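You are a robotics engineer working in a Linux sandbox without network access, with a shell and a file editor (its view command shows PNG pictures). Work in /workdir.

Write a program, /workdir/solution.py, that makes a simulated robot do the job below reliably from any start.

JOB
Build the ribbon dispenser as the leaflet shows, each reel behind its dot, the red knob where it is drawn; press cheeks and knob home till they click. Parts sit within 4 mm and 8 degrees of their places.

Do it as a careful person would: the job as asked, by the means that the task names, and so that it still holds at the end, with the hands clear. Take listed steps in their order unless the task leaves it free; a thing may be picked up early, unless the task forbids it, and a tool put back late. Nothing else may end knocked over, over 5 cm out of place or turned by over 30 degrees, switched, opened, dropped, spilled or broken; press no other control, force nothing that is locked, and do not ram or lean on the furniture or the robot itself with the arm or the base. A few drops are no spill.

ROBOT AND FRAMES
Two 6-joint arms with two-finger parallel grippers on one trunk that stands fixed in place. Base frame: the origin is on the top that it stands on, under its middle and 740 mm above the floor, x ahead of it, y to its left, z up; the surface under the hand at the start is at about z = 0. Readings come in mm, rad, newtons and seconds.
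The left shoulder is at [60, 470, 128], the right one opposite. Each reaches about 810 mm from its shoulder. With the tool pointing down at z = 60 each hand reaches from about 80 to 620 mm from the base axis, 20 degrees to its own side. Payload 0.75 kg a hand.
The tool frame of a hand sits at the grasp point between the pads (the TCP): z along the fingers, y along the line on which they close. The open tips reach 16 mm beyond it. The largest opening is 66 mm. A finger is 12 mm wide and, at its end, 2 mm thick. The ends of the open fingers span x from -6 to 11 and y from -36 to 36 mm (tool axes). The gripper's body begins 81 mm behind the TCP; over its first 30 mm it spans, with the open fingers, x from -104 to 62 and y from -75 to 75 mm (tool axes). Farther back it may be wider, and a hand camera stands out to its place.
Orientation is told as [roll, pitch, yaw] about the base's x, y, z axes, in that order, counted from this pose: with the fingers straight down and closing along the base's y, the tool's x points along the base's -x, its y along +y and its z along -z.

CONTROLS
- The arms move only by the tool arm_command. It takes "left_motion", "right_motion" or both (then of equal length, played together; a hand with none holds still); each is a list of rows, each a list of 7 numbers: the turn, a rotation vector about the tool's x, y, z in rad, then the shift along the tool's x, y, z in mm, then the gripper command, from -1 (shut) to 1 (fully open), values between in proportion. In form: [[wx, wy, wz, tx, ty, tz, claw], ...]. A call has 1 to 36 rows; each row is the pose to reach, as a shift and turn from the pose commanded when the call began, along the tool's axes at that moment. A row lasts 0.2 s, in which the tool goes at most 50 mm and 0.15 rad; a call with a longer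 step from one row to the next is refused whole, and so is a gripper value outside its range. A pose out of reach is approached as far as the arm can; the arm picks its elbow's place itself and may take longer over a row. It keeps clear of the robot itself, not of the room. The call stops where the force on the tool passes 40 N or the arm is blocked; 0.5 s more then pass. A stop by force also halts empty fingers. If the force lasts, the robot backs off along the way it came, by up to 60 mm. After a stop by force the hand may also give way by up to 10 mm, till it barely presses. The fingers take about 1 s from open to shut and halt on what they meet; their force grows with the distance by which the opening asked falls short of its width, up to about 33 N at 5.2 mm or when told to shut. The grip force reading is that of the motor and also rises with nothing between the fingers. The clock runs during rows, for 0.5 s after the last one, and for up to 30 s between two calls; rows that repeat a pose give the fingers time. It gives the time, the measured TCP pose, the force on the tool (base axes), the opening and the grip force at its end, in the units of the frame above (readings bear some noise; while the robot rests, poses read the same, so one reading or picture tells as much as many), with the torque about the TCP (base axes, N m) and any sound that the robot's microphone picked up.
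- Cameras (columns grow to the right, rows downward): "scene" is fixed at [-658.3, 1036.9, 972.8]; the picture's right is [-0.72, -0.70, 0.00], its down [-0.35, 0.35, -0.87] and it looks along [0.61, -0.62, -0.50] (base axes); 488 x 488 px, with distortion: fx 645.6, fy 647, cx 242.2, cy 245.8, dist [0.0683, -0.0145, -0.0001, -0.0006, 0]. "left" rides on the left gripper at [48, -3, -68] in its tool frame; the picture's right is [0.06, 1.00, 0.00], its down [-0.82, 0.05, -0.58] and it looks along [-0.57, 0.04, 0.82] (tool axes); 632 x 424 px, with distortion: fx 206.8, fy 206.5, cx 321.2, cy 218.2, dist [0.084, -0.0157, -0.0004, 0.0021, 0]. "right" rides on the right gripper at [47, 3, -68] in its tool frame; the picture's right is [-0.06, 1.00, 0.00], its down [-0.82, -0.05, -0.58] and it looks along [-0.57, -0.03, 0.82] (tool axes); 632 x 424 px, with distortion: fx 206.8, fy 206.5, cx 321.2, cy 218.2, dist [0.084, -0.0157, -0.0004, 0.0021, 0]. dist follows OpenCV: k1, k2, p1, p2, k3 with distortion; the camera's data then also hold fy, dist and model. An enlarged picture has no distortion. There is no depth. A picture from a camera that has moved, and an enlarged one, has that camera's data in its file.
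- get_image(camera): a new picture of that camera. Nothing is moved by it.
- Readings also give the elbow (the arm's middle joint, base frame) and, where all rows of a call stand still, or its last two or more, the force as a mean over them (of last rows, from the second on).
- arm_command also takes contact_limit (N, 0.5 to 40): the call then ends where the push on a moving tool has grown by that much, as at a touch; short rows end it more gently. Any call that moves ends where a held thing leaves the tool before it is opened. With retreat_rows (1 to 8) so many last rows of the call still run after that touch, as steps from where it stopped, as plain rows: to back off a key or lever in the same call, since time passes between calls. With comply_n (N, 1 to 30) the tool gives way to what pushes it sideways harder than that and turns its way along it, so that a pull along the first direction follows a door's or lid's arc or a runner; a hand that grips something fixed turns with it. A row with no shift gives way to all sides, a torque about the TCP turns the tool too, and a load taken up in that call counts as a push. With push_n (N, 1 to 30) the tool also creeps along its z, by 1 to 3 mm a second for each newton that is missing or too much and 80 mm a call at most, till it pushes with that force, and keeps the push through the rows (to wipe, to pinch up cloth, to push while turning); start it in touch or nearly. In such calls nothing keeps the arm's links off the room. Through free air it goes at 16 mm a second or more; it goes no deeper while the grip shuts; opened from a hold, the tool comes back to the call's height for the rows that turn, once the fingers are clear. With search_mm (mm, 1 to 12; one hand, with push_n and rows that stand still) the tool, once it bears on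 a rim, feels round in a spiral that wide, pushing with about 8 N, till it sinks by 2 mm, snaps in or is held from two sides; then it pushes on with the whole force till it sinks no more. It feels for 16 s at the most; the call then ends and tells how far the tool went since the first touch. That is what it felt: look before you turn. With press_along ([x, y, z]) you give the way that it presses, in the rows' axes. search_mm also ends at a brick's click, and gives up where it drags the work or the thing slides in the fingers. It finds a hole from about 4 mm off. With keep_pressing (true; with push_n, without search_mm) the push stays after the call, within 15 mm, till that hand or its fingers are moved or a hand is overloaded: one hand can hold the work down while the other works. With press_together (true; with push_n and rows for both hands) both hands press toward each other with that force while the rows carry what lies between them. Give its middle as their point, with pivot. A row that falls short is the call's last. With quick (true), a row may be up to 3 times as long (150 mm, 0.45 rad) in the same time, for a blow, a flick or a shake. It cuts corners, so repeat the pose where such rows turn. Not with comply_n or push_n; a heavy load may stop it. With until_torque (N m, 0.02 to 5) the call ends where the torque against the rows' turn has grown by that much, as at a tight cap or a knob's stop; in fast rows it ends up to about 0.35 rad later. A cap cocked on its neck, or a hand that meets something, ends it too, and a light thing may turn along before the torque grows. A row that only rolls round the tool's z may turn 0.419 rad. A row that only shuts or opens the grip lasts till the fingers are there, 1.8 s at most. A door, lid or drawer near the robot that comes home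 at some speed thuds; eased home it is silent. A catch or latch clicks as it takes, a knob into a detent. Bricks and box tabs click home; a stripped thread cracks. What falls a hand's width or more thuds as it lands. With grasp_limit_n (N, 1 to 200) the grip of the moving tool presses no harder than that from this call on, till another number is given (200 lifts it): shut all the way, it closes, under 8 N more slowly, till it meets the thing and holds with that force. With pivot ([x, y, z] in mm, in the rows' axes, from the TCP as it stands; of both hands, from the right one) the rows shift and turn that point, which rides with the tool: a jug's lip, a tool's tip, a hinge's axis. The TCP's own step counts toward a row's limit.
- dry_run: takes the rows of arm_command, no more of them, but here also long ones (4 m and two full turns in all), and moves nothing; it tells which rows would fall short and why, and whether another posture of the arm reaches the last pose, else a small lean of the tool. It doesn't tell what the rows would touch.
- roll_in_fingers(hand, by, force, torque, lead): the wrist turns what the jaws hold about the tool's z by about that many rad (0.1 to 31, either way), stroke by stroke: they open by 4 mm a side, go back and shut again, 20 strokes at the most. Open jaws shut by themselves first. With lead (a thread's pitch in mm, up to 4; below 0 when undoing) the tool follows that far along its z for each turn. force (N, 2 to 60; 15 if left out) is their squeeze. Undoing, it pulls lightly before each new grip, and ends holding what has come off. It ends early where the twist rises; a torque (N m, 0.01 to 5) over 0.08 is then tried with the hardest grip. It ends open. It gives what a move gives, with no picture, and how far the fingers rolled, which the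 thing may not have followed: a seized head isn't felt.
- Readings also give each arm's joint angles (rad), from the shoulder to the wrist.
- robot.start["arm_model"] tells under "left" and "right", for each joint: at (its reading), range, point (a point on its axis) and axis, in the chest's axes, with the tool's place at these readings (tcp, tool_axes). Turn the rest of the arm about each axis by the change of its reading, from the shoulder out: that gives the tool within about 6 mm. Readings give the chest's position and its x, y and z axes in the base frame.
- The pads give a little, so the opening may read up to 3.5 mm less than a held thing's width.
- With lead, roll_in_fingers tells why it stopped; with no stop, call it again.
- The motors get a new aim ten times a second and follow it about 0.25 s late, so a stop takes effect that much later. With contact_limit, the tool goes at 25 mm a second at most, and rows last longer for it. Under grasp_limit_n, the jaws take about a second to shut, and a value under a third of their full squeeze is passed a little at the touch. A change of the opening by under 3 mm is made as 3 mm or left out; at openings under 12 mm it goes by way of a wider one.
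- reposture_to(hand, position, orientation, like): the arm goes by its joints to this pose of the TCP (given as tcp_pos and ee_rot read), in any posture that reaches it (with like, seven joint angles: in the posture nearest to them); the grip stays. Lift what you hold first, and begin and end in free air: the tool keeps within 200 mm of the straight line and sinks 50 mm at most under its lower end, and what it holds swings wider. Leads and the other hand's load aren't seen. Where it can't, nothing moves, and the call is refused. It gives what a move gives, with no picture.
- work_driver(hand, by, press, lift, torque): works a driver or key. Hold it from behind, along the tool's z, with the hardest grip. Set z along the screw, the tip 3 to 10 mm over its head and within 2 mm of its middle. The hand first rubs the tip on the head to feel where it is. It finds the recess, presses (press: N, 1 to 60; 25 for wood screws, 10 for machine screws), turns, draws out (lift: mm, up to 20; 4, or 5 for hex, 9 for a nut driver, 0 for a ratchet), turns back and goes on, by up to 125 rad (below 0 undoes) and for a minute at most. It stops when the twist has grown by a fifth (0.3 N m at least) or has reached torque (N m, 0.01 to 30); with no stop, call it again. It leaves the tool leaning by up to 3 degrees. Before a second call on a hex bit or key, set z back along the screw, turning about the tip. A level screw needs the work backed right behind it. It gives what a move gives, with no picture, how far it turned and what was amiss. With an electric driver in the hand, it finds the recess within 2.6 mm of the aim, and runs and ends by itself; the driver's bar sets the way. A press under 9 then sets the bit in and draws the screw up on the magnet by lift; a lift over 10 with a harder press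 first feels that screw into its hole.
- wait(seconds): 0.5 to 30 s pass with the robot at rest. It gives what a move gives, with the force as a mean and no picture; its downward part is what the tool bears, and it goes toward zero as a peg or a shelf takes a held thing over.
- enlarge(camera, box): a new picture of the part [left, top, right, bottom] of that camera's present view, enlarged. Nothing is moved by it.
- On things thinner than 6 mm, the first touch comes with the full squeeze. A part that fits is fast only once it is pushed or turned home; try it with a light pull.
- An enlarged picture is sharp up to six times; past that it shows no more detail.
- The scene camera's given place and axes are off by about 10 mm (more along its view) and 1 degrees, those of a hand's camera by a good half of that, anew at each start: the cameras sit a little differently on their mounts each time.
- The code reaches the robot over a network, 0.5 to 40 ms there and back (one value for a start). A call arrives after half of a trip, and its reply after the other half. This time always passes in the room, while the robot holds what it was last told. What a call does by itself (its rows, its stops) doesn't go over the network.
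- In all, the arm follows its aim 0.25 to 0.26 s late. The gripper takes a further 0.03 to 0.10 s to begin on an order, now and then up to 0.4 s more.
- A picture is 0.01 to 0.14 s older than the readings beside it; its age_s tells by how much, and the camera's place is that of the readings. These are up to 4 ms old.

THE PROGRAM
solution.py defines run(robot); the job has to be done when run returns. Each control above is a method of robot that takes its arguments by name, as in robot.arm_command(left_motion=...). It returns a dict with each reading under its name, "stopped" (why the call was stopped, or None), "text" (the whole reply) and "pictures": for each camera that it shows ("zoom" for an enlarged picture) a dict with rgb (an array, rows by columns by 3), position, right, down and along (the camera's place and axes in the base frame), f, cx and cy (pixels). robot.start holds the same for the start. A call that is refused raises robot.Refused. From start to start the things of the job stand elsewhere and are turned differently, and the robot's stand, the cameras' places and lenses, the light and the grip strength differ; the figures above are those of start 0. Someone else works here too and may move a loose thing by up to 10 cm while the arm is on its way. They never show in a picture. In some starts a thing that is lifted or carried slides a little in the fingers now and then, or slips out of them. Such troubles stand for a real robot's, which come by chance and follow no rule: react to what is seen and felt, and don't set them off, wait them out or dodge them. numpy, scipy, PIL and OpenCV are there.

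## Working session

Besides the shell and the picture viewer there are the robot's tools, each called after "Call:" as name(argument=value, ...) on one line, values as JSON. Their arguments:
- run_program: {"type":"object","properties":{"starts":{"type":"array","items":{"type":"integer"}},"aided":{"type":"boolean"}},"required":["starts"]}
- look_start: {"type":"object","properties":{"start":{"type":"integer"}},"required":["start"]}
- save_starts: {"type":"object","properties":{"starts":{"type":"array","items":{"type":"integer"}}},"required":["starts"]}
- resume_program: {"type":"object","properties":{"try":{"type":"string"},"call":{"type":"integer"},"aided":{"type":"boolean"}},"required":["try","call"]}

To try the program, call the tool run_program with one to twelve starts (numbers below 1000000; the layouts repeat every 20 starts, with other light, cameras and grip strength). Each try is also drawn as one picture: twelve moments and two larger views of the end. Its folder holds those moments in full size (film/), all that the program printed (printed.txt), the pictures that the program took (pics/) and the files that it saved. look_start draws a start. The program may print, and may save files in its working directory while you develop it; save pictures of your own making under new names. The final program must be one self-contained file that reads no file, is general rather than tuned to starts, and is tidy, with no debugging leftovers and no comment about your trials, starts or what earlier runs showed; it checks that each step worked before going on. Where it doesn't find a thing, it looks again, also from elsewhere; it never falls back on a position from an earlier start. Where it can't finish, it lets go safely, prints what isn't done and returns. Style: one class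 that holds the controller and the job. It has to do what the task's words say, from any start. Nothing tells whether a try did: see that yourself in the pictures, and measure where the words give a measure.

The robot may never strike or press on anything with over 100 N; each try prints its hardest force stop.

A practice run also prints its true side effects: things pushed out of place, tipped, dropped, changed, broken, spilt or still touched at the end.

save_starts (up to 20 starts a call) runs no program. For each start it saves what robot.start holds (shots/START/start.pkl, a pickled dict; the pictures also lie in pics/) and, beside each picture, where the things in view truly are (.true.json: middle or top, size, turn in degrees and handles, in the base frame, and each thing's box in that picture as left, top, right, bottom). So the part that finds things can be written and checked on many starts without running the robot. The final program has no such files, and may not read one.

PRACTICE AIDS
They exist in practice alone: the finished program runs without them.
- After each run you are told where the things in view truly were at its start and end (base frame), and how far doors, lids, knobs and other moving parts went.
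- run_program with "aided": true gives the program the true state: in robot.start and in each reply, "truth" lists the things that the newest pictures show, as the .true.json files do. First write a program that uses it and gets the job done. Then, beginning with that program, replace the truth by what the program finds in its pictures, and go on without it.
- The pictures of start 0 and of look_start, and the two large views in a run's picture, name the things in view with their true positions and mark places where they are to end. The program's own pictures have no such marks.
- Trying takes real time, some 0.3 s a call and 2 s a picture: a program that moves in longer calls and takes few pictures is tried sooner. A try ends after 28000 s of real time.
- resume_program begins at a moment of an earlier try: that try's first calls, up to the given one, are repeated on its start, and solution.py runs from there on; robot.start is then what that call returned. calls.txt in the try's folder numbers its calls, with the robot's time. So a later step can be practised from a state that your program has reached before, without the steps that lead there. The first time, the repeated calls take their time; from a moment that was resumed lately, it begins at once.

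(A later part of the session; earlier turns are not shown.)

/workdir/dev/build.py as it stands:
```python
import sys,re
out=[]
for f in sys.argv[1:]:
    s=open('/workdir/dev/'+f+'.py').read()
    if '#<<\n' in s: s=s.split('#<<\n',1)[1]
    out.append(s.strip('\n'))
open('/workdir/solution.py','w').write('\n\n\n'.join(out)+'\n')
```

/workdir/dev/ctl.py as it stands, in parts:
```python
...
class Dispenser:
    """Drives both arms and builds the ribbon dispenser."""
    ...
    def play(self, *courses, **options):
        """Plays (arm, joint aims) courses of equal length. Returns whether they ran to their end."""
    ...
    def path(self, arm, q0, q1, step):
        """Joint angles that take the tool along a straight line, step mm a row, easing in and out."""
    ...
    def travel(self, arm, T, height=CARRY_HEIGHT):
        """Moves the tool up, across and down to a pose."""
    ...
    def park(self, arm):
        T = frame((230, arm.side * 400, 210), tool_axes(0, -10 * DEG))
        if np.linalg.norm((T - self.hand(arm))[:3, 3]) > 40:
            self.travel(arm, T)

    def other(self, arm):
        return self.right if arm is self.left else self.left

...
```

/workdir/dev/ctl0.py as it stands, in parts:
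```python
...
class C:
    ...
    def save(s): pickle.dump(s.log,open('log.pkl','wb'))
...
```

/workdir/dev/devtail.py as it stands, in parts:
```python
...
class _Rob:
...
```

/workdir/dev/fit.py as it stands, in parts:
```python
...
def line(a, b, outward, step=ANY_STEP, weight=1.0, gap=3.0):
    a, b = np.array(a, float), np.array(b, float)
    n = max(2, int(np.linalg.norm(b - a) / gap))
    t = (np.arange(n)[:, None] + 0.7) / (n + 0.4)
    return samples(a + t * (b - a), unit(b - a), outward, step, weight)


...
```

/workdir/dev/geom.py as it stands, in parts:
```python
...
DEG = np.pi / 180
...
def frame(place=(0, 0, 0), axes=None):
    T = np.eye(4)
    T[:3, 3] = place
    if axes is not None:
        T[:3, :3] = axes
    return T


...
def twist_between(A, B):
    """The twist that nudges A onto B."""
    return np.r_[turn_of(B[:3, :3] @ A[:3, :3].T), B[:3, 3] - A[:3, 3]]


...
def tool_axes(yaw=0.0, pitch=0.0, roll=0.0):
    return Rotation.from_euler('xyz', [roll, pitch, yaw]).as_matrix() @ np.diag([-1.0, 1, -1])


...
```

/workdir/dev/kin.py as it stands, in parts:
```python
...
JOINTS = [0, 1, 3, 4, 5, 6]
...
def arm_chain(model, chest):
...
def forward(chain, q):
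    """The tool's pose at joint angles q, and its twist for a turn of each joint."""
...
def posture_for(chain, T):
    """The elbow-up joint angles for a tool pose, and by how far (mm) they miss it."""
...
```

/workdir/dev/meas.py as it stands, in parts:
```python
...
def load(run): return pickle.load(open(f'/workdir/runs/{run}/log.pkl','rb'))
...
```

```bash
cd /workdir; cut -c1-260 runs/008_start3/out.txt | grep -v ' fit '
```

```text
[4] < locate_lens left True [-0.48  0.26 -0.31 -0.2  -1.36 -0.98]
[6] < locate_lens right True [ 0.01  0.16 -0.   -0.21  0.3  -3.53]
[9] < sight_base right True (233.0,-63.1,0.1) z[-0.  0.  1.] yaw -124.1 rest 1 misfit 0.0 off [-0.    0.1   0.09  0.25 -0.37  0.07]
[11] < sight_base right True (234.8,-67.9,-0.2) z[ 0. -0.  1.] yaw -124.3 rest 1 misfit 0.2 off [-0.   -0.19  0.09 -0.25  0.18  0.12]
[13] < sight_base right True (235.2,-67.7,-0.1) z[ 0. -0.  1.] yaw -124.3 rest 1 misfit 0.0 off [-0.   -0.19  0.13 -0.39  0.07  0.15]
[16] < sight_base right True (236.0,-67.1,0.1) z[-0.  0.  1.] yaw -124.5 rest 1 misfit 0.2 off [-0.   -0.11  0.02 -0.4   0.04  0.4 ]
[18] < sight_base right True (235.4,-66.9,-0.2) z[ 0. -0.  1.] yaw -124.6 rest 1 misfit 0.7 off [-0.   -0.15  0.21 -0.34 -0.09  0.34]
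[20] < sight_base right True (235.3,-66.4,-0.3) z[ 0. -0.  1.] yaw -124.4 rest 1 misfit 0.8 off [ 0.   -0.03  0.07 -0.29 -0.07  0.24]
[23] < sight_base left True (235.9,-66.8,0.0) z[ 0. -0.  1.] yaw -124.5 rest 1 misfit 0.0 off [-0.04 -0.    0.02 -0.25 -0.09  0.13]
[25] < sight_base left True (236.8,-67.3,-0.0) z[ 0. -0.  1.] yaw -124.7 rest 1 misfit 0.1 off [-0.19  0.06 -0.05 -0.2  -0.16 -0.21]
[27] < sight_base left True (235.7,-66.8,0.0) z[-0.  0.  1.] yaw -124.4 rest 1 misfit 0.1 off [-0.04 -0.07  0.11 -0.27 -0.17  0.14]
[29] < sight_base left True (235.7,-66.3,0.3) z[-0. -0.  1.] yaw -124.5 rest 1 misfit 1.0 off [-0.04 -0.08  0.1  -0.28 -0.13  0.13]
[32] < sight_base left True (235.5,-66.8,-0.1) z[-0.  0.  1.] yaw -124.3 rest 1 misfit 0.4 off [ 0.02 -0.08  0.09 -0.28 -0.13  0.22]
[34] < sight_base left True (235.1,-66.2,0.3) z[-0. -0.  1.] yaw -124.3 rest 1 misfit 0.8 off [ 0.02 -0.15  0.21 -0.28 -0.16  0.25]
[35] misfits [1.27 0.7  0.51 0.77 0.77 0.77 0.31 0.76 0.33 1.2  0.5  0.8 ]
[36] arrive [ 0.2  -0.34  0.01  0.51 -0.17 -0.13]
[42] settle [2.38 2.7  2.13 0.72 1.22 1.09] [ 0.21  0.06  0.06 -0.09  1.03  0.26] bias [ -1.6  -14.49   0.58   7.13  -0.55  -0.99]
[48] settle [5.35 1.23 1.08 1.09 1.87 0.58] [-0.08  0.06  0.01 -0.32  0.   -0.47] bias [-2.93 -9.17  3.17  8.98 -6.11 -0.6 ]
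[54] settle [3.55 0.47 2.04 2.61 1.65 0.93] [ 0.03 -0.05  0.03 -0.81  0.03  0.45] bias [-2.53 -9.92  1.92  7.04 -2.61  1.53]
[60] settle [1.91 1.81 2.33 2.82 1.47 1.87] [-0.19 -0.05 -0.01  1.14 -0.64 -1.32] bias [-2.96 -1.26 -6.21  9.09 -0.88 -5.32]
[66] settle [1.53 1.27 1.72 0.94 0.81 2.72] [-0.36 -0.16 -0.15  0.42 -1.53  2.16] bias [-4.48 -7.76 -7.59  8.66  0.03 -6.96]
[72] settle [3.19 1.49 1.38 4.67 2.72 0.6 ] [-0.19 -0.11  0.04  0.41  0.06  0.36] bias [ -2.59 -13.45  -1.06   6.38  -5.73   1.79]
[78] settle [2.43 1.98 2.02 1.82 1.26 1.26] [-0.07  0.18 -0.11 -0.29 -0.35 -1.14] bias [-3.68 -3.69  0.79 10.46 -5.35 -5.5 ]
[79] creep [-0.11  0.    0.1   0.2  -0.4   0.2 ]
[80] arrive [-0.72 -0.14  0.    0.01 -0.6   0.68]
[86] settle [1.64 0.88 1.95 2.76 0.79 0.8 ] [-0.16 -0.03 -0.07 -0.38 -0.1   0.68] bias [ 0.35 -1.19 -7.6   9.6   4.17 -4.49]
[92] settle [1.9  1.17 0.72 0.37 0.59 0.48] [-0.16 -0.14  0.22  0.27 -0.1   0.21] bias [ 0.18  0.03 -5.87  5.59  3.74 -3.92]
[98] settle [1.77 0.86 1.26 0.64 1.42 0.47] [-0.05 -0.15  0.12  0.22 -0.08 -0.35] bias [ 1.07  3.74 -8.3   5.09 -0.17 -5.  ]
[104] settle [2.05 1.3  1.06 1.16 0.94 1.19] [ 0.12 -0.03  0.04  0.32  0.98  0.58] bias [-5.35  1.61 -5.82  5.82  2.21 -3.9 ]
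[110] settle [2.21 1.27 1.47 0.61 1.38 0.98] [ 0.07 -0.03  0.14  0.58 -0.75 -0.2 ] bias [-0.72  2.95 -7.19  5.23  2.63 -1.29]
[116] settle [1.69 0.91 0.83 1.04 0.67 0.83] [ 0.12  0.2   0.15 -0.63  0.35  0.3 ] bias [-1.38 -0.97 -3.89  7.27  8.48 -1.91]
[122] settle [2.63 1.53 0.82 1.45 0.9  0.97] [-0.05 -0.08 -0.17  0.46 -0.56  0.61] bias [-1.06  2.93 -4.    5.95 -0.21 -4.02]
[123] creep [-0.11 -0.11 -0.02  0.2  -0.3   0.3 ]
[128] z 22 [ 0.05 -0.29 -0.19 -0.03  0.67  0.42] F [-0.1 -0.9  0.4] lead [ 7.22  4.94 -0.67  0.66  5.95  3.82] tau [ 0.2  -0.12 -0.28  0.1  -0.08 -0.03]
[129] z 14 [ 0.05 -0.29 -0.25 -0.35  0.45  1.45] F [-0.7  3.4  9.6] lead [5.67 8.3  0.29 0.69 1.64 3.23] tau [-0.44 -1.89 -0.7  -0.25  0.67 -0.02]
[130] z 10 [-0.07 -0.34 -0.25 -0.45  0.45  5.35] F [-6.1  9.1 24.3] lead [  5.94  22.     3.33  -0.38 -12.98   4.29] tau [-0.45 -4.42 -0.39 -0.24  2.34 -0.06]
[131]    >> arm_command {} stopped in row 4 (left hand): the force on the tool passed its limit at 46 N (the readings are from after the stop); the commanded pose is now the measured one stops so far: 1, the hardest at 46 N | stopped in row 4 (left hand): the 
[131] z 5 [-0.47 -0.57 -0.25 -0.46 -0.75 10.55] F [ 0.4 -0.8 -0.1] lead [  4.14  40.7    6.94  -3.51 -27.52   4.83] tau [ 0.07 -0.07 -0.33  0.03 -0.17 -0.  ]
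[132]    >> arm_command {} stopped in row 5 (left hand): the force on the tool passed its limit at 53 N (the readings are from after the stop); the commanded pose is now the measured one stops so far: 2, the hardest at 53 N | stopped in row 5 (left hand): the 
[132] z 0 [-0.35 -0.46 -0.25 -0.56 -0.55 15.55] F [-0.1  1.5  5. ] lead [  4.38  56.1   13.58  -3.56 -52.39   5.12] tau [-0.24 -0.98 -0.49 -0.12  0.31  0.  ]
[133]    >> arm_command {} stopped in row 6 (left hand): the force on the tool passed its limit at 55 N (the readings are from after the stop); the commanded pose is now the measured one stops so far: 3, the hardest at 55 N | stopped in row 6 (left hand): the 
[133] z -10 [-0.35 -0.46 -0.25 -0.56 -0.65 25.55] F [-0.3  2.2  6.5] lead [  4.    89.89  23.67  -3.67 -96.27   4.89] tau [-0.3  -1.27 -0.54 -0.2   0.43 -0.02]
[134]    >> arm_command {} stopped in row 6 (left hand): the force on the tool passed its limit at 52 N (the readings are from after the stop); the commanded pose is now the measured one stops so far: 4, the hardest at 55 N | stopped in row 6 (left hand): the 
[134] z -20 [-0.47 -0.57 -0.25 -0.56 -0.65 35.55] F [0.1 0.6 5.7] lead [   3.91  127.01   30.2    -3.82 -137.09    5.  ] tau [-0.1  -1.23 -0.95 -0.05  0.16 -0.02]
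[135]    >> arm_command {} stopped in row 6 (left hand): the force on the tool passed its limit at 48 N (the readings are from after the stop); the commanded pose is now the measured one stops so far: 5, the hardest at 55 N | stopped in row 6 (left hand): the 
[135] z -30 [-0.47 -0.57 -0.25 -0.56 -0.65 45.55] F [-0.2  1.4  5.6] lead [   3.82  163.83   37.25   -3.98 -180.96    5.1 ] tau [-0.16 -1.07 -0.56 -0.12  0.36 -0.04]
[136]    >> arm_command {} stopped in row 5 (left hand): the force on the tool passed its limit at 56 N (the readings are from after the stop); the commanded pose is now the measured one stops so far: 6, the hardest at 56 N | stopped in row 5 (left hand): the 
[136] z -10 [-0.47 -0.69 -0.25 -0.56 -0.66 25.55] F [-0.2  1.7  6.7] lead [  2.82  92.38  20.77  -1.59 -91.62   2.22] tau [-0.19 -1.41 -0.79 -0.18  0.31 -0.06]
[137]    >> arm_command {} None stops so far: 6, the hardest at 56 N
[137] z 10 [-0.07 -0.17 -0.25 -0.45 -0.75  5.35] F [-6.4  7.  27.2] lead [  4.17  18.22   7.69  -3.43 -15.69   4.73] tau [-0.07 -5.23 -1.47  0.04  2.14 -0.02]
[138]    >> arm_command {} None stops so far: 6, the hardest at 56 N
[138] z 30 [ 0.23  0.22 -0.13 -2.8   1.3  -1.5 ] F [-0.5 -0.2 -0.5] lead [ 4.3   1.65 -5.73 -5.13  5.82  3.85] tau [ 0.14  0.17  0.22  0.05  0.07 -0.02]
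[139]    >> arm_command {} None stops so far: 6, the hardest at 56 N
[140]    >> arm_command {} None stops so far: 6, the hardest at 56 N
[141]    >> arm_command {} None stops so far: 6, the hardest at 56 N
[142]    >> arm_command {} None stops so far: 6, the hardest at 56 N
[143]    >> arm_command {} None stops so far: 6, the hardest at 56 N
[144]    >> arm_command {} None stops so far: 6, the hardest at 56 N
[145]    >> arm_command {} None stops so far: 6, the hardest at 56 N
[146]    >> arm_command {} None stops so far: 6, the hardest at 56 N
[146] z 22 [ 0.2  -0.02  0.04  0.64 -1.05 -1.01] F [-0.4 -0.4 -0.8] lead [ 0.73 -4.7   1.49  3.14  0.16 -0.03] tau [ 0.12  0.28  0.19  0.12 -0.04  0.03]
[147]    >> arm_command {} None stops so far: 6, the hardest at 56 N
[147] z 14 [ 0.05 -0.53 -0.04  0.3  -1.07  3.79] F [-5.9  5.7 16. ] lead [ -4.11  12.32  -0.43  -0.17 -10.     4.97] tau [-0.17 -3.94 -0.47 -0.12  1.29  0.  ]
[148]    >> arm_command {} None stops so far: 6, the hardest at 56 N
[148] z 10 [ 0.05 -0.93  0.36  0.2  -1.07  7.69] F [-16.1   9.9  29.2] lead [ -9.98  23.45   1.74  -8.46 -25.6    6.68] tau [ 1.03 -6.82  0.26  0.21  2.07 -0.1 ]
[149]    >> arm_command {} stopped in row 5 (left hand): the force on the tool passed its limit at 51 N (the readings are from after the stop); the commanded pose is now the measured one stops so far: 7, the hardest at 56 N | stopped in row 5 (left hand): the 
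[149] z 5 [-0.15 -1.67  0.35  0.09 -1.18 12.88] F [-2.3  0.8  4.3] lead [-16.73  41.14  -1.36  -6.73 -37.36   4.23] tau [ 0.27 -1.06 -0.2   0.02  0.2   0.  ]
[150]    >> arm_command {} stopped in row 4 (left hand): the force on the tool passed its limit at 50 N (the readings are from after the stop); the commanded pose is now the measured one stops so far: 8, the hardest at 56 N | stopped in row 4 (left hand): the 
[150] z 0 [-0.29 -1.95  0.66  0.09 -1.28 17.88] F [-0.4 -0.5  1.3] lead [-20.15  57.53   0.75 -27.04 -50.93  20.99] tau [ 0.22 -0.46 -0.43 -0.03 -0.14  0.01]
[151]    >> arm_command {} stopped in row 6 (left hand): the force on the tool passed its limit at 54 N (the readings are from after the stop); the commanded pose is now the measured one stops so far: 9, the hardest at 56 N | stopped in row 6 (left hand): the 
[151] z -10 [-0.39 -2.63  0.72 -0.02 -1.79 27.88] F [0.5 1.8 1.8] lead [-28.15  91.32   2.5  -65.96 -74.87  62.3 ] tau [-0.55 -0.41  0.09 -0.08  0.43  0.01]
[152]    >> arm_command {} stopped in row 4 (left hand): the force on the tool passed its limit at 44 N (the readings are from after the stop); the commanded pose is now the measured one stops so far: 10, the hardest at 56 N | stopped in row 4 (left hand): the
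[152] z -20 [-0.81 -3.32  0.61  0.66 -3.7  38.08] F [ 0.8 -0.8  0.2] lead [ -33.74  125.34    4.9  -107.24  -89.99  108.14] tau [ 0.04 -0.17 -0.49 -0.1  -0.13 -0.01]
[153]    >> arm_command {} stopped in row 7 (left hand): the force on the tool passed its limit at 51 N (the readings are from after the stop); the commanded pose is now the measured one stops so far: 11, the hardest at 56 N | stopped in row 7 (left hand): the
[153] z -30 [-1.23 -4.12  0.85  0.24 -3.6  47.88] F [-2.7  3.   5.2] lead [ -41.5   162.75   -1.2  -145.89 -105.69  143.5 ] tau [-0.16 -1.1   0.44  0.08  0.6  -0.01]
[154]    >> arm_command {} stopped in row 6 (left hand): the force on the tool passed its limit at 60 N (the readings are from after the stop); the commanded pose is now the measured one stops so far: 12, the hardest at 60 N | stopped in row 6 (left hand): the
[154] z -10 [-1.   -3.83  0.72  0.65 -4.2  27.98] F [0.9 0.4 0.9] lead [-39.18  86.14  -2.68 -13.05 -74.    -1.92] tau [-0.25 -0.29 -0.27 -0.17  0.17 -0.04]
[155]    >> arm_command {} None stops so far: 12, the hardest at 60 N
[155] z 10 [-0.25 -1.04  0.01  1.39 -4.67  7.6 ] F [-10.9   6.6  24.6] lead [-11.66  16.7    9.37  -3.1  -20.05   3.66] tau [ 0.76 -6.17 -1.03 -0.16  1.5  -0.09]
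[156]    >> arm_command {} None stops so far: 12, the hardest at 60 N
[156] z 30 [ 0.2   0.08  0.28 -2.   -0.91 -1.31] F [ 1.2 -0.9 -0.5] lead [-7.58 -2.26 -2.49  0.45 -4.74 -9.12] tau [-0.04  0.02 -0.43 -0.09 -0.16 -0.  ]
[157]    >> arm_command {} None stops so far: 12, the hardest at 60 N
```

```bash
cd /workdir; cat > dev/e3.py <<'E'
#<<
def run(robot):
    j=Dispenser(_Rob(robot)); D=[]
    j.park(j.right); j.park(j.left)
    for arm,P in((j.left,(240,20,150)),(j.left,(240,300,150)),(j.right,(240,-60,150))):
        j.park(j.other(arm))
        T=frame(P,tool_axes(0,-10*DEG)); j.travel(arm,T); q0=arm.goal.copy(); d=[]
        amp=np.array([14,22,18,14,14,14])/1000
        for a in np.r_[np.linspace(0,1,6),np.linspace(1,-1,15)[1:],np.linspace(-1,1,15)[1:],np.linspace(1,0,8)[1:]]:
            q=q0+a*amp*np.array([1,-1,-1,1,1,1]); j.play((arm,[q]*2))
            J=forward(arm.chain,arm.q)[1]; f=np.r_[j.reply[arm.name+'_moment'],arm.force/1000]
            d.append((q-q0,arm.q-q0,np.array(j.reply[arm.name+'_joint angles'])[JOINTS]-q0,J.T@f))
        D.append(np.array(d))
    _pk.dump(D,open('loop.pkl','wb'))
E
python3 dev/build.py geom kin fit shapes find ctl devtail e3
```

```text
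(no output)
```

Call:
run_program(starts=[3,0,15])

```text
start 3: the program ran to its end; ended at 138 s after 129 calls; force stops 0; side effects: none; picture: runs/009_start3/film.png
truly, at the start (base frame, mm): dispenser base middle [235.0, -66.0, 14.0], turned -124.0 degrees; satin reel middle [421.0, -168.0, 36.0], turned 180.0 degrees; satin reel middle [421.0, -56.0, 36.0], turned 180.0 degrees; satin reel middle [421.0, -224.0, 36.0], turned 180.0 degrees; satin reel middle [421.0, -112.0, 36.0], turned 180.0 degrees; dispenser rod middle [382.0, 192.0, 27.0], turned 0.0 degrees; end cheek middle [461.0, 171.0, 39.0], turned -90.0 degrees; end cheek middle [461.0, 96.0, 39.0], turned -90.0 degrees; rod knob middle [463.0, 207.0, 19.0], turned 154.0 degrees; reel rack middle [420.0, -140.0, 8.0], turned -90.0 degrees; parts board middle [428.0, 191.0, 14.0], turned -90.0 degrees; dispenser leaflet middle [631.0, -3.0, 133.0], turned -92.0 degrees
truly, at the end (base frame, mm): dispenser base middle [235.0, -66.0, 14.0], turned -124.0 degrees; satin reel middle [421.0, -168.0, 36.0], turned 180.0 degrees; satin reel middle [421.0, -56.0, 36.0], turned 180.0 degrees; satin reel middle [421.0, -224.0, 36.0], turned 180.0 degrees; satin reel middle [421.0, -112.0, 36.0], turned 180.0 degrees; dispenser rod middle [382.0, 192.0, 27.0], turned 0.0 degrees; end cheek middle [461.0, 171.0, 39.0], turned -90.0 degrees; end cheek middle [461.0, 96.0, 39.0], turned -90.0 degrees; rod knob middle [463.0, 207.0, 19.0], turned 154.0 degrees; reel rack middle [420.0, -140.0, 8.0], turned -90.0 degrees; teal t-shirt middle [331.0, 573.0, 36.0], its own corners (two of the hem, then the upper outer ends) [[335.0, 494.0, 5.0], [327.0, 566.0, 5.0], [429.0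, 622.0, 5.0], [254.0, 518.0, 5.0]], the middle of its top edge [354.0, 657.0, 9.0], 20% lying open; washing tub middle [340.0, 570.0, 35.0], turned 0.0 degrees; parts board middle [428.0, 191.0, 14.0], turned -90.0 degrees; dispenser leaflet middle [631.0, -3.0, 133.0], turned -92.0 degrees

start 0: the program ran to its end; ended at 144 s after 129 calls; force stops 0; side effects: none; picture: runs/009_start0/film.png
truly, at the start (base frame, mm): dispenser base middle [252.0, -36.0, 14.0], turned -88.0 degrees; satin reel middle [421.0, -168.0, 36.0], turned -180.0 degrees; satin reel middle [421.0, -56.0, 36.0], turned -180.0 degrees; satin reel middle [421.0, -224.0, 36.0], turned -180.0 degrees; satin reel middle [421.0, -112.0, 36.0], turned -180.0 degrees; dispenser rod middle [395.0, 183.0, 27.0], turned 0.0 degrees; end cheek middle [474.0, 162.0, 39.0], turned -90.0 degrees; end cheek middle [474.0, 87.0, 39.0], turned -90.0 degrees; rod knob middle [483.0, 317.0, 19.0], turned 104.0 degrees; reel rack middle [420.0, -140.0, 8.0], turned -90.0 degrees; parts board middle [441.0, 182.0, 14.0], turned -90.0 degrees; dispenser leaflet middle [635.0, -18.0, 133.0], turned -90.0 degrees
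truly, at the end (base frame, mm): dispenser base middle [252.0, -36.0, 14.0], turned -88.0 degrees; satin reel middle [421.0, -168.0, 36.0], turned -180.0 degrees; satin reel middle [421.0, -56.0, 36.0], turned -180.0 degrees; satin reel middle [421.0, -224.0, 36.0], turned -180.0 degrees; satin reel middle [421.0, -112.0, 36.0], turned -180.0 degrees; dispenser rod middle [395.0, 183.0, 27.0], turned 0.0 degrees; end cheek middle [474.0, 162.0, 39.0], turned -90.0 degrees; end cheek middle [474.0, 87.0, 39.0], turned -90.0 degrees; rod knob middle [483.0, 317.0, 19.0], turned 104.0 degrees; reel rack middle [420.0, -140.0, 8.0], turned -90.0 degrees; teal t-shirt middle [330.0, 573.0, 36.0], its own corners (two of the hem, then the upper outer ends) [[335.0, 494.0, 5.0], [327.0, 566.0, 5.0], [429.0, 622.0, 5.0], [254.0, 518.0, 5.0]], the middle of its top edge [353.0, 657.0, 9.0], 20% lying open; washing tub middle [340.0, 570.0, 35.0], turned 0.0 degrees; parts board middle [441.0, 182.0, 14.0], turned -90.0 degrees; dispenser leaflet middle [635.0, -18.0, 133.0], turned -90.0 degrees

start 15: the program ran to its end; ended at 139 s after 129 calls; force stops 0; side effects: none; picture: runs/009_start15/film.png
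truly, at the start (base frame, mm): dispenser base middle [229.0, -47.0, 14.0], turned 76.0 degrees; satin reel middle [421.0, -168.0, 36.0], turned -180.0 degrees; satin reel middle [421.0, -56.0, 36.0], turned -180.0 degrees; satin reel middle [421.0, -224.0, 36.0], turned -180.0 degrees; satin reel middle [421.0, -112.0, 36.0], turned -180.0 degrees; dispenser rod middle [384.0, 191.0, 27.0], turned 0.0 degrees; end cheek middle [463.0, 170.0, 39.0], turned -90.0 degrees; end cheek middle [463.0, 95.0, 39.0], turned -90.0 degrees; rod knob middle [465.0, 321.0, 19.0], turned 32.0 degrees; reel rack middle [420.0, -140.0, 8.0], turned -90.0 degrees; parts board middle [430.0, 190.0, 14.0], turned -90.0 degrees; dispenser leaflet middle [623.0, 4.0, 133.0], turned -87.0 degrees; teal t-shirt middle [330.0, 573.0, 36.0], its own corners (two of the hem, then the upper outer ends) [[335.0, 494.0, 5.0], [327.0, 566.0, 5.0], [429.0, 622.0, 5.0], [254.0, 518.0, 5.0]], the middle of its top edge [353.0, 657.0, 9.0], 20% lying open; washing tub middle [340.0, 570.0, 35.0], turned 0.0 degrees
truly, at the end (base frame, mm): dispenser base middle [229.0, -47.0, 14.0], turned 76.0 degrees; satin reel middle [421.0, -168.0, 36.0], turned -180.0 degrees; satin reel middle [421.0, -56.0, 36.0], turned -180.0 degrees; satin reel middle [421.0, -224.0, 36.0], turned -180.0 degrees; satin reel middle [421.0, -112.0, 36.0], turned -180.0 degrees; dispenser rod middle [384.0, 191.0, 27.0], turned 0.0 degrees; end cheek middle [463.0, 170.0, 39.0], turned -90.0 degrees; end cheek middle [463.0, 95.0, 39.0], turned -90.0 degrees; rod knob middle [465.0, 321.0, 19.0], turned 32.0 degrees; reel rack middle [420.0, -140.0, 8.0], turned -90.0 degrees; teal t-shirt middle [330.0, 573.0, 36.0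], its own corners (two of the hem, then the upper outer ends) [[335.0, 494.0, 5.0], [327.0, 566.0, 5.0], [429.0, 622.0, 5.0], [254.0, 518.0, 5.0]], the middle of its top edge [353.0, 657.0, 9.0], 20% lying open; washing tub middle [340.0, 570.0, 35.0], turned 0.0 degrees; parts board middle [430.0, 190.0, 14.0], turned -90.0 degrees; dispenser leaflet middle [623.0, 4.0, 133.0], turned -87.0 degrees
```

```bash
cd /workdir; cat > dev/t14.py <<'E'
import pickle,numpy as np
from PIL import Image,ImageDraw
W=Image.new('RGB',(6*300,6*200),'white'); d=ImageDraw.Draw(W); r=0
for s in(3,0,15):
    D=pickle.load(open(f'runs/009_start{s}/loop.pkl','rb'))
    for A in (D[0],D[1]):
        for j in range(6):
            x=A[:,0,j]*1000; y=(A[:,1,j]-A[:,0,j])*1000; ox,oy=j*300+150,r*200+100
            d.line([ox-140,oy,ox+140,oy],fill='gray'); d.text((ox-140,oy-95),f's{s} j{j}',fill='black')
            for k in(-10,-5,5,10): d.line([ox-140,oy-k*6,ox+140,oy-k*6],fill=(225,225,225))
            P=[(ox+a*6,oy-b*6) for a,b in zip(x,y)]; d.line(P,fill='blue')
            for p in P: d.ellipse([p[0]-2,p[1]-2,p[0]+2,p[1]+2],fill='red')
        r+=1
W.save('pics/m.png')
np.set_printoptions(precision=1,suppress=True,linewidth=200)
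D=pickle.load(open(f'runs/009_start0/loop.pkl','rb'))
print((D[0][:,1]*1000).T)
for s in(3,0,15):
    D=pickle.load(open(f'runs/009_start{s}/loop.pkl','rb'))
    for A in D: print(s,[round(np.polyfit((A[:,0,j]-A[:,1,j]),A[:,3,j],1)[0]) for j in range(6)])
E
python3 dev/t14.py
```

```text
[[ -1.1   3.3   7.2   7.2   8.3  12.9  13.   13.4  12.7  13.1   9.8   9.9   6.2   5.8   3.3   0.5  -1.1  -2.   -5.3  -7.6  -7.5  -7.8  -8.   -7.3  -3.8  -3.5  -3.5  -1.5   2.5   3.3   6.1   8.9
   11.7  14.4  14.7  14.   14.3  14.5  12.5  10.3   8.4]
 [  3.2   5.1   4.8   4.4   3.4   3.8   3.2   2.8   2.7   2.7   1.6   3.    2.4   3.2   1.5   2.6   7.7  11.8  12.1  16.6  16.   17.2  17.2  17.1  16.9  17.1  16.4  16.   16.4  15.    8.6   6.6
    1.4  -0.1   0.4   0.1   0.8  -0.5   0.4  -1.6  -0.9]
 [  1.6  -5.3  -5.6  -6.8  -9.  -18.3 -18.8 -17.1 -17.6 -15.9  -5.9  -6.9  -4.5  -5.8  -0.1   3.9  -0.1   3.4  11.7  15.3  17.1  12.6  13.1  10.8  11.8   9.5   5.9   2.8  -3.9  -6.1  -8.6  -6.8
   -9.1 -10.6 -12.5 -13.  -13.8 -11.8 -13.9  -8.7  -6.1]
 [ -3.   -6.6  -8.3  -0.6   3.9   3.9   3.4   3.3   2.2   0.8  -4.5  -6.1  -4.6  -8.9  -8.3  -9.1  -8.4 -17.9 -19.  -19.6 -19.1 -18.9 -14.7 -15.8 -15.4  -7.7  -7.   -3.3  -3.8   0.    0.6  -0.2
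    0.6   3.1   2.    3.9  -1.   -2.4  -1.5  -5.   -6.6]
 [  2.8   9.8   9.2  10.   12.6  22.2  17.9   9.5  13.8   9.8   0.2   5.1  -1.7   2.5  -3.8  -6.4  -3.2  -4.7 -10.5 -13.8 -10.   -0.2  -4.4  -5.   -3.2   1.5   3.9   2.6  11.4  13.   10.4  13.5
   11.5  13.6  11.6  13.1  11.9   8.8   7.1   1.1   3.3]
 [ -3.7   1.3   3.4   2.9   2.7   5.8   5.8   7.4   6.8   7.6   7.7   6.1   4.5   3.8   1.8   0.1  -0.4  -1.2  -0.8  -1.5  -3.2  -2.3  -7.1  -4.7  -3.1  -2.7  -3.5  -1.8   1.2   0.7   3.9   4.8
    8.2  10.   10.2  11.1  12.1  12.6  12.3   9.2   8.1]]
3 [-4, -17, 10, -6, -37, -3]
3 [3, -23, -21, -19, -20, -3]
3 [-11, -22, -32, -7, -16, -2]
0 [-4, -26, -45, -5, -34, -4]
0 [-6, -31, -41, -5, -6, -3]
0 [-15, -25, -22, -7, -30, -5]
15 [-32, -30, -42, -9, -24, -4]
15 [-1, -35, -42, -13, -3, -2]
15 [-3, -34, -43, -2, -24, -4]
```

View /workdir/pics/m.png

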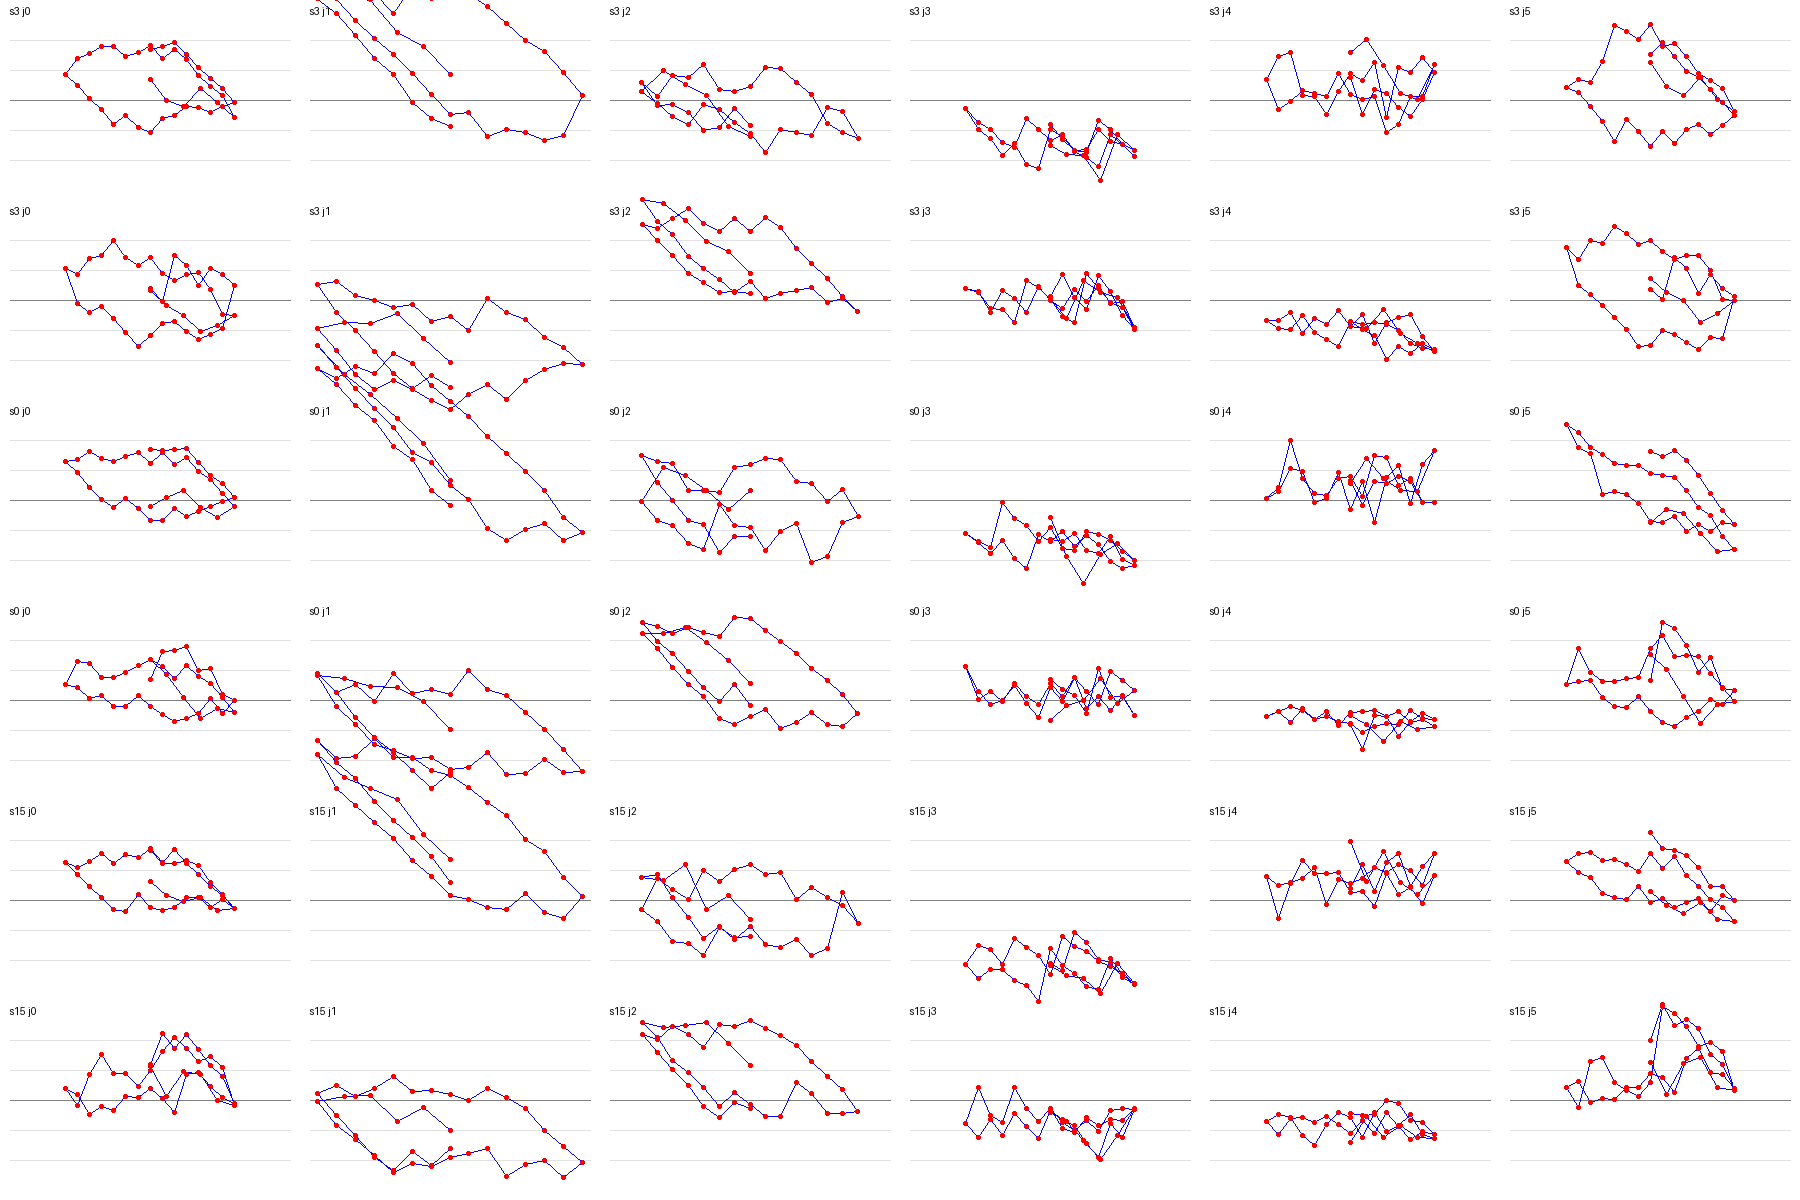

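```bash
cd /workdir; cat > dev/t15.py <<'E'
import sys; sys.path.insert(0,'/workdir/dev')
from kin import *; import pickle
np.set_printoptions(precision=1,suppress=True,linewidth=260)
D=pickle.load(open(f'runs/009_start0/loop.pkl','rb'))
A=D[0]
print((A[:,1]-A[:,2]).std(0)*1000)
for j in(2,3,4):
    print('cmd',A[:30,0,j]*1000); print('raw',A[:30,2,j]*1000)
st=pickle.load(open('shots/0/start.pkl','rb')); chest=frame(st['chest position'],np.array(st['chest axes']).T)
ch=arm_chain(st['arm_model']['left'],chest); q0=posture_for(ch,frame((240,20,150),tool_axes(0,-10*DEG)))[0]
E=np.array([twist_between(forward(ch,q0+a[0])[0],forward(ch,q0+a[1])[0])*[1000,1000,1000,1,1,1] for a in A]); print(E.T[:,:30])
E
python3 dev/t15.py; sed -n 5,12p runs/009_start0/calls.txt
```

```text
[0.6 0.8 1.3 0.7 1.4 0.8]
cmd [  0.   -3.6  -7.2 -10.8 -14.4 -18.  -15.4 -12.9 -10.3  -7.7  -5.1  -2.6   0.    2.6   5.1   7.7  10.3  12.9  15.4  18.   15.4  12.9  10.3   7.7   5.1   2.6   0.   -2.6  -5.1  -7.7]
raw [  0.2  -4.8  -4.8  -6.8  -9.8 -18.8 -18.8 -16.8 -16.8 -15.8  -6.8  -6.8  -2.8  -2.8  -1.8   2.2   4.2   5.2  12.2  14.2  16.2  12.2  12.2  11.2  11.2   9.2   5.2   2.2  -2.8  -4.8]
cmd [  0.    2.8   5.6   8.4  11.2  14.   12.   10.    8.    6.    4.    2.    0.   -2.   -4.   -6.   -8.  -10.  -12.  -14.  -12.  -10.   -8.   -6.   -4.   -2.    0.    2.    4.    6. ]
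raw [ -1.7  -7.7  -7.7  -0.7   3.3   3.3   3.3   3.3   1.3   1.3  -3.7  -5.7  -5.7  -8.7  -8.7  -8.7  -8.7 -17.7 -19.7 -19.7 -19.7 -19.7 -15.7 -15.7 -15.7  -7.7  -7.7  -3.7  -3.7  -0.7]
cmd [  0.    2.8   5.6   8.4  11.2  14.   12.   10.    8.    6.    4.    2.    0.   -2.   -4.   -6.   -8.  -10.  -12.  -14.  -12.  -10.   -8.   -6.   -4.   -2.    0.    2.    4.    6. ]
raw [  3.1   8.1  10.1  10.1  15.1  22.1  18.1   8.1  13.1   8.1   1.1   4.1  -2.9   1.1  -2.9  -3.9  -5.9  -5.9 -10.9 -12.9  -7.9  -0.9  -3.9  -5.9  -2.9   1.1   4.1   4.1  11.1  11.1]
[[  8.9  17.1  22.4  25.8  30.1  36.4  27.   15.6  15.1   8.6   5.1   6.5  -3.   -2.6  -9.  -10.6 -11.2  -6.9  -8.4  -8.    1.4  11.8  12.4  14.   20.5  25.   27.6  26.2  32.7  34.2]
 [ -0.5  -4.5  -7.6  -1.6   1.2   0.1  -1.1  -2.3  -1.5  -2.7  -6.9  -6.2  -5.5  -7.8  -7.1  -6.4  -3.8 -10.2  -9.7  -8.1  -6.7  -5.3  -2.9  -5.5  -5.2   2.1   1.5   2.8   2.    4.3]
 [ -2.4  -1.8  -4.6  -4.9  -5.9  -6.5  -6.9  -6.6  -5.5  -5.3  -3.7  -4.1  -2.5  -2.1  -2.   -0.9   1.4   0.5   3.6   5.1   3.5   6.    0.6   1.6  -0.6   0.7  -0.2  -0.7  -0.9  -2. ]
 [  0.8   1.3   1.7   2.    2.4   2.2   1.2   0.2  -0.8  -1.8  -0.7  -1.9  -1.5  -1.9  -2.1  -2.   -2.6  -1.8  -1.5  -1.6  -0.9   0.1   0.8   2.2   1.6   1.1   2.3   2.2   1.8   2. ]
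 [  1.2   1.2   1.2   1.4   1.8   1.5   0.1  -1.7  -1.4  -2.3  -1.7  -1.4  -2.2  -2.   -2.1  -1.8  -2.5  -2.1  -1.3  -1.4   0.4   1.9   1.7   1.6   2.1   2.6   2.8   1.9   1.9   2. ]
 [ -2.   -3.8  -6.6  -9.5 -11.6 -12.1  -9.4  -7.5  -5.   -3.2  -3.3  -1.4   0.4   2.7   4.1   4.6   5.5   5.    4.6   3.7   1.1  -0.4  -2.9  -4.3  -6.7  -8.7  -9.5 -10.7 -11.2 -12.2]]
5 16.8 s arm_command
6 17.8 s arm_command
7 18.7 s arm_command
8 19.7 s arm_command
9 20.6 s arm_command
10 21.6 s arm_command
11 22.5 s arm_command
12 23.4 s arm_command
```

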